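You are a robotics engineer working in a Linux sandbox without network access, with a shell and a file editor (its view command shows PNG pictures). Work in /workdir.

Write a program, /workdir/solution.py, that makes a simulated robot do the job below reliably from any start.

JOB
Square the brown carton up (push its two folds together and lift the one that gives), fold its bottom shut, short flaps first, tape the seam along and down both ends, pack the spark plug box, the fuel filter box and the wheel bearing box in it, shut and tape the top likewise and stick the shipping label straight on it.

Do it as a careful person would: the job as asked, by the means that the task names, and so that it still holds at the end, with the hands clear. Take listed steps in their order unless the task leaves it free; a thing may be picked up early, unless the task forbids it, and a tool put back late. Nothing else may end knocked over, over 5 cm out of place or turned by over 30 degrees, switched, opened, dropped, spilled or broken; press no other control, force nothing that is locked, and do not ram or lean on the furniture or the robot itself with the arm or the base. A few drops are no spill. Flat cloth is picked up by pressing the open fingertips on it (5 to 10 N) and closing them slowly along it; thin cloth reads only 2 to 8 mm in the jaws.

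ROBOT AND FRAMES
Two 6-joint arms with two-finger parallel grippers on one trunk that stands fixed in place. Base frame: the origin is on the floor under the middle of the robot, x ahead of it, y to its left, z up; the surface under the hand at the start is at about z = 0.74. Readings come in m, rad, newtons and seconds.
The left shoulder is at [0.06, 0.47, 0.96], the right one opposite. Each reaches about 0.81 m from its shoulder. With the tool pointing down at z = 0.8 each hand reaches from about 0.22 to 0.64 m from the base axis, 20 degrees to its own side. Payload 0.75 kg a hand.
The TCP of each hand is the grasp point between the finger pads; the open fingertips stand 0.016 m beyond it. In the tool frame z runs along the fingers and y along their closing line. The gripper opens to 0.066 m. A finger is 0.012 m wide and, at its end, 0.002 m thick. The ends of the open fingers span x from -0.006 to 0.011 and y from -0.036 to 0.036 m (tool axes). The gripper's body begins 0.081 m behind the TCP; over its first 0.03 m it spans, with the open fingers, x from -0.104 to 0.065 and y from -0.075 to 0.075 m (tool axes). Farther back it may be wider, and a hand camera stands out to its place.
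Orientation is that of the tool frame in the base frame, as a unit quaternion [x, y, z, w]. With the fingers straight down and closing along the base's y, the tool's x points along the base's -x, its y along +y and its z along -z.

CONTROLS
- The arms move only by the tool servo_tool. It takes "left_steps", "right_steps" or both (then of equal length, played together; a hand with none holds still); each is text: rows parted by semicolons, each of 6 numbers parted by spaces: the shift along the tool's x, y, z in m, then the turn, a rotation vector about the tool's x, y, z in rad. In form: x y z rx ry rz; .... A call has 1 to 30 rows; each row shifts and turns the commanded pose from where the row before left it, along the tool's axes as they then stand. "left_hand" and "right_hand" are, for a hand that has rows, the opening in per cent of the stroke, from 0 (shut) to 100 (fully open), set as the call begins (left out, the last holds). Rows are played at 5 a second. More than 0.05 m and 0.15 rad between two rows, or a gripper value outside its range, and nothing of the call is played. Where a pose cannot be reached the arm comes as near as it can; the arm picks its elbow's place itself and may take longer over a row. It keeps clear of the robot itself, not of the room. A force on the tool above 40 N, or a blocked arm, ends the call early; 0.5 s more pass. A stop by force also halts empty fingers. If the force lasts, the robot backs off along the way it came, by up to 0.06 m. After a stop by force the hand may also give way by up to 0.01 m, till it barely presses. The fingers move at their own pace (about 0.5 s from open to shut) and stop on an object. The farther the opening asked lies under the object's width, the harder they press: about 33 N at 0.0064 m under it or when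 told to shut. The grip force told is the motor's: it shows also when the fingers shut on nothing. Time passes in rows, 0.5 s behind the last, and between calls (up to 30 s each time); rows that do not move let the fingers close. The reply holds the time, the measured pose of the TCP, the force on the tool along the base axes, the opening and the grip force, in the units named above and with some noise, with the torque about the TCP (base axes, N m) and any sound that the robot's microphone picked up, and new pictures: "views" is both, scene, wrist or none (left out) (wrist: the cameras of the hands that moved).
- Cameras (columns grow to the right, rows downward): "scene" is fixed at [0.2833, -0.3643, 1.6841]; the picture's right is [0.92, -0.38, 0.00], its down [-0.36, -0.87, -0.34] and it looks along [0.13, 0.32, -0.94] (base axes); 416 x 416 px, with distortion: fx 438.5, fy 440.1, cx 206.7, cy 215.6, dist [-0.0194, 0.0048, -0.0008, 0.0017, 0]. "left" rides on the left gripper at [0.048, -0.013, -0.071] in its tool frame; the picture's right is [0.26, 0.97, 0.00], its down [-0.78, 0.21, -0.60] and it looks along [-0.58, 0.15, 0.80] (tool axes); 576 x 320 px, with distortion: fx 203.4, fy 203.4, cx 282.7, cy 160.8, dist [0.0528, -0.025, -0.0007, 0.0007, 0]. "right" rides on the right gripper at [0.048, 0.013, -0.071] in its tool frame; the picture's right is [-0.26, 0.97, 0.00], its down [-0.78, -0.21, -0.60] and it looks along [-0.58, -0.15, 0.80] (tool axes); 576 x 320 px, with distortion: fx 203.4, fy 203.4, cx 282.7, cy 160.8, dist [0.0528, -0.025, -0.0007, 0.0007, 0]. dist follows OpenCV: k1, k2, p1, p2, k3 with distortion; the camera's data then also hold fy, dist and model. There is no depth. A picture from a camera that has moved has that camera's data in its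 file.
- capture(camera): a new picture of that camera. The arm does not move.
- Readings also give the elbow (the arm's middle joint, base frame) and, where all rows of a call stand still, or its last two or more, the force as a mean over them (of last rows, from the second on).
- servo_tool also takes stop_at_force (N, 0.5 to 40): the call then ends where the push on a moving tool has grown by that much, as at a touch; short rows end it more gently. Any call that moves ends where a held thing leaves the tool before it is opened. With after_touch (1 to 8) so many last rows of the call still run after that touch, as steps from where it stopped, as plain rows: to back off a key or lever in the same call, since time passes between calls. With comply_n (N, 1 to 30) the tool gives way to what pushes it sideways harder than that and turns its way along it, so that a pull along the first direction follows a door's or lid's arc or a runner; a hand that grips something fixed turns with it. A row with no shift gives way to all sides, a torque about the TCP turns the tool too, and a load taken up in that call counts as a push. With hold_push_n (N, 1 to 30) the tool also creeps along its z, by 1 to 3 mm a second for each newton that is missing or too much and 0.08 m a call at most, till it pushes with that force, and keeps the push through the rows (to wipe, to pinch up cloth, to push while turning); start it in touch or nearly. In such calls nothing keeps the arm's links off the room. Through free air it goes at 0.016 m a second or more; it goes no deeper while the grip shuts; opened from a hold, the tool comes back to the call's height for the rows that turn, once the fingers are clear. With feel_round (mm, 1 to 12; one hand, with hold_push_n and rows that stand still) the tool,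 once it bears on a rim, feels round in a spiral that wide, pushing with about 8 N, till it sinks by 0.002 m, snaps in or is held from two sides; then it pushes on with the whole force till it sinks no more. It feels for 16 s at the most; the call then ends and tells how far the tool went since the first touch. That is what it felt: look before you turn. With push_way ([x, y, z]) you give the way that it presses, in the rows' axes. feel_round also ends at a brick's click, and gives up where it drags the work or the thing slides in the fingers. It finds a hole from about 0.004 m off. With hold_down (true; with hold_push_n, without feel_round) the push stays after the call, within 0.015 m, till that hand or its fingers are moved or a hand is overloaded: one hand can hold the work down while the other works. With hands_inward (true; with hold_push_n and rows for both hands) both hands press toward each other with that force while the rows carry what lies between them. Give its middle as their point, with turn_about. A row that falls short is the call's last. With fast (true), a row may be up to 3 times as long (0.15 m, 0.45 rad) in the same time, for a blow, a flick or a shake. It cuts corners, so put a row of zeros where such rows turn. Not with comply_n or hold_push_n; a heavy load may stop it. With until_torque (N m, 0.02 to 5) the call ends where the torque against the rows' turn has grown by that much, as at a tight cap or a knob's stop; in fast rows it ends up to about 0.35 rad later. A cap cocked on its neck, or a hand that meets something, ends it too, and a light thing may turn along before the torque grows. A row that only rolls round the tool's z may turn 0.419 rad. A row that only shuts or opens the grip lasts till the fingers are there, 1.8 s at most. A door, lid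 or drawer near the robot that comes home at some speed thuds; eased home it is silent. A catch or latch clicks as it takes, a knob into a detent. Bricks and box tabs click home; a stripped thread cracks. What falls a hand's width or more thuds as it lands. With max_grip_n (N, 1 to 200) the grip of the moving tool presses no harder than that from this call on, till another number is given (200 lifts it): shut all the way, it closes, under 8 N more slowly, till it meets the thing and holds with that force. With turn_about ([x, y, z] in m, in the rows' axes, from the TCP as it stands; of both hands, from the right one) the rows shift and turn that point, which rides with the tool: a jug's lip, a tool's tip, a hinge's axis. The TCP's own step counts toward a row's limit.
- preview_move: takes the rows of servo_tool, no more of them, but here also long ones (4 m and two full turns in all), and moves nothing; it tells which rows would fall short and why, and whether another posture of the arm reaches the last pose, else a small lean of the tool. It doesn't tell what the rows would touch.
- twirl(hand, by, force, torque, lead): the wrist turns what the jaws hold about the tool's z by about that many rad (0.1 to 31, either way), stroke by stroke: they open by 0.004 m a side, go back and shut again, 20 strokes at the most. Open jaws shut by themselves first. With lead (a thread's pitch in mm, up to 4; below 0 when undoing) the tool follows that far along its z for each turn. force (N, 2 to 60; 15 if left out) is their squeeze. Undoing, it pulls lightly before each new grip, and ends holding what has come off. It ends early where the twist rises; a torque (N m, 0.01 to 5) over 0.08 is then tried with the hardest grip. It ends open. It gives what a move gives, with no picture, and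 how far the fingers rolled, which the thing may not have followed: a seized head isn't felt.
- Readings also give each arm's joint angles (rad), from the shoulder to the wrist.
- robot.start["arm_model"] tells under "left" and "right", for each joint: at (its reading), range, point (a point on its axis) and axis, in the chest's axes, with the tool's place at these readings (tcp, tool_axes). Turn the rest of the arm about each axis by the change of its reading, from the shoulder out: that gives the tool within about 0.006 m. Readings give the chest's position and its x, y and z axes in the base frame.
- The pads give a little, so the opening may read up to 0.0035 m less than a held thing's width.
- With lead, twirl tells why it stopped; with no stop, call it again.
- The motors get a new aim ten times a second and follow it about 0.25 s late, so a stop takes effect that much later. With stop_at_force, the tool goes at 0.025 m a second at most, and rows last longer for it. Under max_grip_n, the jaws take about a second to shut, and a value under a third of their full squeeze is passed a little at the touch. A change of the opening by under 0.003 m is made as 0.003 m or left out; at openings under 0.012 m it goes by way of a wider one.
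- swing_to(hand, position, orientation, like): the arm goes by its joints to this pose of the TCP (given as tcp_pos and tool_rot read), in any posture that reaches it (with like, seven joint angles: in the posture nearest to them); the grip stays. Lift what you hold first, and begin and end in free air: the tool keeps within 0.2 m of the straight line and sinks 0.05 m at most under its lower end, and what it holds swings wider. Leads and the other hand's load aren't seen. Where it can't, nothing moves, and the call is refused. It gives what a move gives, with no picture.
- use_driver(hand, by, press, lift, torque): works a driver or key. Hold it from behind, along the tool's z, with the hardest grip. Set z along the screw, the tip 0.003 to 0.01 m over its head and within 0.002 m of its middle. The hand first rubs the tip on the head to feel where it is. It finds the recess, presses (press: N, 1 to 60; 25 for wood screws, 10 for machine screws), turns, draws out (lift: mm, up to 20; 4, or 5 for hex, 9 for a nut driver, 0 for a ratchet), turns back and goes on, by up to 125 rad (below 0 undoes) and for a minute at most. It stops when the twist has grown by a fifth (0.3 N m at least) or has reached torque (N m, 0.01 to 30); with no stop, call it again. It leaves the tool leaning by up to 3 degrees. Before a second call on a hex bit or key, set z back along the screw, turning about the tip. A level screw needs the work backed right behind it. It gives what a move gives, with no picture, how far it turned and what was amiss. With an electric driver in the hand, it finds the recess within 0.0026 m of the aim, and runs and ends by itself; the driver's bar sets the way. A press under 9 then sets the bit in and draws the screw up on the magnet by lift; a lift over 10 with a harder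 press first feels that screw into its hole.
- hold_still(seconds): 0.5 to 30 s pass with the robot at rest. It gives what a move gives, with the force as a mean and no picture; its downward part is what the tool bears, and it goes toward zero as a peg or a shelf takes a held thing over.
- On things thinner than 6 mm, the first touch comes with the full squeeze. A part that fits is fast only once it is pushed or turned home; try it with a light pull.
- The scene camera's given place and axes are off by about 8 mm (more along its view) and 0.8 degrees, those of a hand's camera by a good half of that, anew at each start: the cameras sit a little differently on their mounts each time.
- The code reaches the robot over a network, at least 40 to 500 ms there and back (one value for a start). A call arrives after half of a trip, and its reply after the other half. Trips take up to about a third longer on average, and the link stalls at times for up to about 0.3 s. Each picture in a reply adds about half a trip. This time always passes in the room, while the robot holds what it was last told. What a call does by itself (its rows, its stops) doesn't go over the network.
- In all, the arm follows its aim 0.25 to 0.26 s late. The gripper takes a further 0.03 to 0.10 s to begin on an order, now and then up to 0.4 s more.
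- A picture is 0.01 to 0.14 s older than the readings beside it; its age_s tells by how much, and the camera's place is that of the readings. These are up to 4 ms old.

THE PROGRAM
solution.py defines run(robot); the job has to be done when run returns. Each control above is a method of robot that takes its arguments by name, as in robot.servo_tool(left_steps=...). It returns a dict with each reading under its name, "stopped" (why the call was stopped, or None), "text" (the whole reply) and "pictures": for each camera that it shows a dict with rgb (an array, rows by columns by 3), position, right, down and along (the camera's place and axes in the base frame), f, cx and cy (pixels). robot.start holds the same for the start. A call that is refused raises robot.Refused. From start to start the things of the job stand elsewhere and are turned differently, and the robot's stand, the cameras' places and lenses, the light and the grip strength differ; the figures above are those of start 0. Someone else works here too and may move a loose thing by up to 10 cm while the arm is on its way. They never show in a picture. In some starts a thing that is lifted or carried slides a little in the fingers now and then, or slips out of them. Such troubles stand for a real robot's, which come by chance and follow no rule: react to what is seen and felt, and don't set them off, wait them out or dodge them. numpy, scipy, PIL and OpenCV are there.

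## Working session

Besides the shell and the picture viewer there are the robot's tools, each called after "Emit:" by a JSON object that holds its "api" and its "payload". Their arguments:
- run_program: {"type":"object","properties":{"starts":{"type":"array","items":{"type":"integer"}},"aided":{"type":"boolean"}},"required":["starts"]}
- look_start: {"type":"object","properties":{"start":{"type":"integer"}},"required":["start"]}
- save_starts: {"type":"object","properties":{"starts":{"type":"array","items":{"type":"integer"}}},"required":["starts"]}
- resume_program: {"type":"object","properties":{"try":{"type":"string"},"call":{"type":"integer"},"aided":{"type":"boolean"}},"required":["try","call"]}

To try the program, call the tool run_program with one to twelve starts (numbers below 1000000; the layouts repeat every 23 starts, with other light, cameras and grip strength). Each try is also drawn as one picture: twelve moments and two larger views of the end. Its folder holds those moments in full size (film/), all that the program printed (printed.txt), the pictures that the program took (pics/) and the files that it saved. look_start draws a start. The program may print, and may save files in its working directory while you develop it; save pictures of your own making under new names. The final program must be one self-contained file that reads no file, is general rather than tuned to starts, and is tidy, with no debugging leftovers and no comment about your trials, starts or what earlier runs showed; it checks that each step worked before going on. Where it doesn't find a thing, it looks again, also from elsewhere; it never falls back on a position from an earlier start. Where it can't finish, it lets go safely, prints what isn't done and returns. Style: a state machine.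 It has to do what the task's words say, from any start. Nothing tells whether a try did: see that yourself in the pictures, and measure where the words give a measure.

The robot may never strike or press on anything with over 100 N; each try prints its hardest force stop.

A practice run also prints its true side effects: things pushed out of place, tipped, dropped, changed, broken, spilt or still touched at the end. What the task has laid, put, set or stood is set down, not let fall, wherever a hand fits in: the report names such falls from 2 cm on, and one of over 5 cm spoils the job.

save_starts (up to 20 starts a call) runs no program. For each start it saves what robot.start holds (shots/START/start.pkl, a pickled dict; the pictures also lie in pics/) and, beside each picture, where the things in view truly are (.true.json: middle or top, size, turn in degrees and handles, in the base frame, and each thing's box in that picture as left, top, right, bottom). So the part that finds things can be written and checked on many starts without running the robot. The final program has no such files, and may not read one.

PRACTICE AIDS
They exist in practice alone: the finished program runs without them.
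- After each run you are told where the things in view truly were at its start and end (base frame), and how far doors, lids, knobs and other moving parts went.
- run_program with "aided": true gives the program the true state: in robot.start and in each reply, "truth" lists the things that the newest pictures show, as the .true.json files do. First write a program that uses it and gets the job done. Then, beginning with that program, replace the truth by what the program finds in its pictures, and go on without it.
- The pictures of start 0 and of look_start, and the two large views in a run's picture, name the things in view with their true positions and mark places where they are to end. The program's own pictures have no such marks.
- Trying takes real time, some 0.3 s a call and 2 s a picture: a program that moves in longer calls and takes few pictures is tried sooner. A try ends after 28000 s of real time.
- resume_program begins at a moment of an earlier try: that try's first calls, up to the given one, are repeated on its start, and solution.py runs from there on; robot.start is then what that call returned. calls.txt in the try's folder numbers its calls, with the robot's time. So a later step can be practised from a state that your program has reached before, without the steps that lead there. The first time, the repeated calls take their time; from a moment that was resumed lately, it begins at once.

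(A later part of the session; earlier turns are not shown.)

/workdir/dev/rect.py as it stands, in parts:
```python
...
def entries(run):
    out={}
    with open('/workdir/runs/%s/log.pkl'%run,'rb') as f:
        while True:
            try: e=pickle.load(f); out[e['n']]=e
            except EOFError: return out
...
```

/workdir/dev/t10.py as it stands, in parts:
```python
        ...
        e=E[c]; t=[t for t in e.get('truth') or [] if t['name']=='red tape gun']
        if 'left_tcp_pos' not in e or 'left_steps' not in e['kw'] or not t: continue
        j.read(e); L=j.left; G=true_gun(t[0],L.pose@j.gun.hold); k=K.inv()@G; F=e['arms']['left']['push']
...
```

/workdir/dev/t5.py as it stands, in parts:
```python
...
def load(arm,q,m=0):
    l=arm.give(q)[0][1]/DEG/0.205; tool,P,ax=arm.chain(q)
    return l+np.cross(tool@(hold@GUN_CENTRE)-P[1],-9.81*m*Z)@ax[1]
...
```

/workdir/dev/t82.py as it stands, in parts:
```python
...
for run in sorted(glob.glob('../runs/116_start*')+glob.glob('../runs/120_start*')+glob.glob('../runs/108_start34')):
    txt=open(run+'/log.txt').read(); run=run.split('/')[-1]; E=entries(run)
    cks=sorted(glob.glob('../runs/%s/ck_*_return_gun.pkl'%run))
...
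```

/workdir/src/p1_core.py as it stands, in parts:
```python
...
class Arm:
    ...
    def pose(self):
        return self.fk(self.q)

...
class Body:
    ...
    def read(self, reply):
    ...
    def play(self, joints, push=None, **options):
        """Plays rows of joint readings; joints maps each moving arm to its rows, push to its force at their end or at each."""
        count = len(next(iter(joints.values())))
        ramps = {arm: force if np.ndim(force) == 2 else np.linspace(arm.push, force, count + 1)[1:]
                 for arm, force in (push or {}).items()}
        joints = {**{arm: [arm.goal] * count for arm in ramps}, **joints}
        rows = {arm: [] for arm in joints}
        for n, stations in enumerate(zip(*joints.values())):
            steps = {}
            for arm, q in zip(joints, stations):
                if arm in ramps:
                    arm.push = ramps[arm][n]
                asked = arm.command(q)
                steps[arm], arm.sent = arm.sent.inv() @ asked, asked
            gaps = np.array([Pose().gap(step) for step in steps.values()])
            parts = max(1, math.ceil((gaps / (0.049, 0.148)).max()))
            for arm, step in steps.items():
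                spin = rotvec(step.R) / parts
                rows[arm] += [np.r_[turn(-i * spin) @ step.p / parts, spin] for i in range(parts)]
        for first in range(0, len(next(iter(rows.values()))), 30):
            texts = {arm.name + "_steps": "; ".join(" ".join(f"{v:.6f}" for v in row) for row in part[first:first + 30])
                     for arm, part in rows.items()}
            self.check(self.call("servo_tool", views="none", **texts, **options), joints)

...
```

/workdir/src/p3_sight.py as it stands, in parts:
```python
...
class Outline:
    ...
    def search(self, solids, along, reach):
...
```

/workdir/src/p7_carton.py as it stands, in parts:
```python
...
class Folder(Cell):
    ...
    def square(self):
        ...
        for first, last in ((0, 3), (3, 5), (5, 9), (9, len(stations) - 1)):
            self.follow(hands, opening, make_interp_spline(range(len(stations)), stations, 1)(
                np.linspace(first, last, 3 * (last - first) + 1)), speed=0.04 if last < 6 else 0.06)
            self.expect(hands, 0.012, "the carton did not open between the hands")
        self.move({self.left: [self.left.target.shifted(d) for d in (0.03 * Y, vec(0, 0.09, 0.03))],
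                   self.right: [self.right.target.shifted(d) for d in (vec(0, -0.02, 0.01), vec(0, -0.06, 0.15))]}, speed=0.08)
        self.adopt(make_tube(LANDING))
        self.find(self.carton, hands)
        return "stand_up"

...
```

View /workdir/v/a.png

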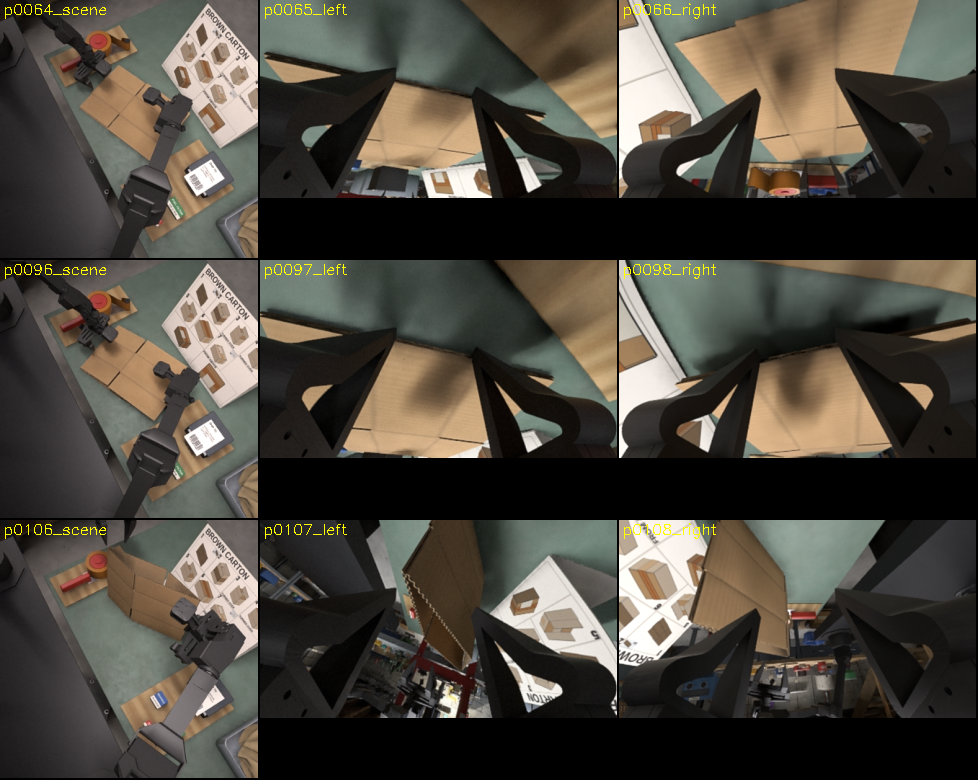

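```bash
cd /workdir/dev; cat > t84.py <<'E'
from rect import *
import re
rows=[]
for d in sorted(sum((glob.glob('../runs/%s_start*'%r) for r in sys.argv[1:]),[])):
    run=d.split('/')[-1]; txt=open(d+'/log.txt').read(); E=entries(run)
    cks=sorted(glob.glob(d+'/ck_*_square.pkl'))
    for a,ck in enumerate(cks):
        j,n=pickle.load(open(ck,'rb')); nxt=re.search(r'== square \w+ call %d .*?\n(.*?)\n== (\w+)'%n,txt,re.S)
        ok=nxt and nxt[2]=='stand_up'
        ks=[k for k in range(n+1,n+40) if k in E and E[k]['call']=='servo_tool' and np.linalg.norm(E[k]['arms']['right']['push'])>20]
        if not ks: continue
        s=''; K=j.carton.pose
        for k in (ks[0]-1,ks[0],ks[0]+1,ks[0]+2):
            e=E[k]
            if 'left_tcp_pos' not in e: continue
            j.read(e); P=[K.inv()@(arm.pose@vec(-0.002,0,TIP)) for arm in j.both]
            s+=' |%5.1f z%2.0f,%2.0f F%2.0f'%((P[0]-P[1])[1]*1000,P[0][2]*1000,P[1][2]*1000,-(K.R[:,1]@j.right.force)/2+(K.R[:,1]@j.left.force)/2)
        rows.append((bool(ok),a,'%-8s%d w%2.0f%s'%(run.replace('_start',':'),a,j.right.width*1000,s)))
good=[r[2] for r in rows if r[0]]
print('\n'.join(r[2] for r in rows if not r[0])); print('OK',len(good)); print('\n'.join(good[::3]))
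E
python3 t84.py 108 116 120 123
```

```text
108:26  0 w66 |371.3 z 1, 3 F 6 |369.8 z 1, 6 F29 |368.9 z 2,20 F26 |331.1 z 3,79 F-5
108:28  0 w66 |371.0 z 2, 5 F 8 |369.4 z 2, 5 F28 |368.7 z 2,18 F28 |331.3 z 1,79 F-2
116:70  0 w66 |372.0 z 1, 3 F10 |372.6 z 1, 4 F 2
116:74  0 w66 |372.3 z 2, 5 F 9 |369.5 z 2, 6 F31 |369.0 z 2,17 F27 |331.2 z 2,78 F-3
120:102 0 w66 |372.6 z-1, 2 F 8 |373.1 z-0, 3 F30 |371.2 z 1,22 F26 |361.9 z 1,78 F 5
120:109 0 w66 |372.7 z-0, 2 F 9 |371.7 z 1, 2 F28 |370.7 z 0,19 F30 |330.2 z 2,78 F-3
120:94  0 w66 |370.7 z-0, 2 F 8 |370.1 z-0, 3 F27 |369.4 z-1,18 F28 |329.2 z 1,80 F-2
120:94  1 w66 |370.4 z-0, 2 F 8 |370.7 z-1, 3 F32 |370.0 z-0,19 F32 |360.5 z 1,77 F11
123:119 0 w66 |372.4 z 1, 3 F10 |372.3 z 0, 3 F28 |371.2 z 2,18 F26 |325.0 z 5,76 F-5
123:119 1 w66 |372.4 z 1, 1 F 7 |371.3 z 2, 5 F29 |369.7 z 4,24 F25
123:135 0 w66 |371.9 z 0, 2 F 8 |371.9 z 0, 5 F30 |370.8 z 0,20 F28 |362.8 z 1,77 F11
123:135 1 w66 |372.0 z-0, 2 F 9 |371.5 z 0, 3 F34 |371.0 z 0,18 F27 |327.6 z 3,81 F-4
OK 39
108:24  0 w66 |370.7 z 1, 3 F 9 |371.1 z 0, 3 F31 |370.4 z 0,18 F27 |349.3 z 1,78 F 3
108:31  0 w66 |377.9 z 0, 5 F11 |368.7 z-1, 7 F28 |367.5 z-0,19 F25 |349.7 z 1,75 F 4
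108:38  0 w40 |377.4 z 0, 5 F12 |372.2 z 0, 6 F27 |370.3 z-0,20 F26 |350.7 z 1,78 F 5
116:72  0 w66 |372.0 z 1, 4 F 7 |369.1 z 1, 6 F27 |367.9 z 1,21 F25 |347.5 z 2,78 F 1
116:80  0 w66 |375.8 z-1, 6 F10 |371.1 z 0, 6 F31 |370.1 z 1,21 F27 |350.4 z 1,79 F 1
116:89  0 w66 |371.3 z-0, 3 F 7 |368.9 z 0, 5 F27 |367.2 z 0,22 F27 |347.2 z 1,78 F 4
120:102 1 w66 |373.2 z-0, 2 F 6 |372.8 z 0, 2 F28 |371.2 z 1,20 F27 |350.6 z 1,77 F 3
120:107 0 w40 |373.0 z 0, 5 F 8 |370.7 z-0, 6 F28 |369.6 z-0,20 F29 |348.4 z 1,77 F 5
120:92  0 w66 |375.7 z 0, 5 F10 |371.5 z 1, 7 F28 |370.3 z 1,22 F25 |348.9 z 2,80 F 3
120:98  0 w66 |377.5 z-1, 5 F11 |368.2 z-2, 8 F28 |367.4 z-1,20 F24 |349.3 z 0,75 F 7
123:121 0 w66 |376.5 z 0, 6 F10 |368.4 z 1, 9 F28 |368.5 z 1,20 F23 |349.3 z 1,76 F 8
123:127 0 w66 |373.3 z 0, 5 F 9 |370.5 z-1, 7 F31 |369.5 z-1,17 F29 |350.4 z 1,75 F 5
123:133 0 w66 |373.1 z-1, 1 F 9 |373.9 z-1, 1 F28 |373.3 z-1,17 F28 |351.3 z 1,77 F 8
```

```bash
cd /workdir; ls; wc -l src/*
```

```text
dev
kin0.py
pics
runs
shots
solution.py
src
start0
tab.py
v
   534 src/p1_core.py
   230 src/p2_survey.py
   196 src/p3_sight.py
    94 src/p4_things.py
   219 src/p5_cell.py
   158 src/p6_grips.py
   332 src/p7_carton.py
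   428 src/p8_job.py
    91 src/p9_machine.py
  2282 total
```

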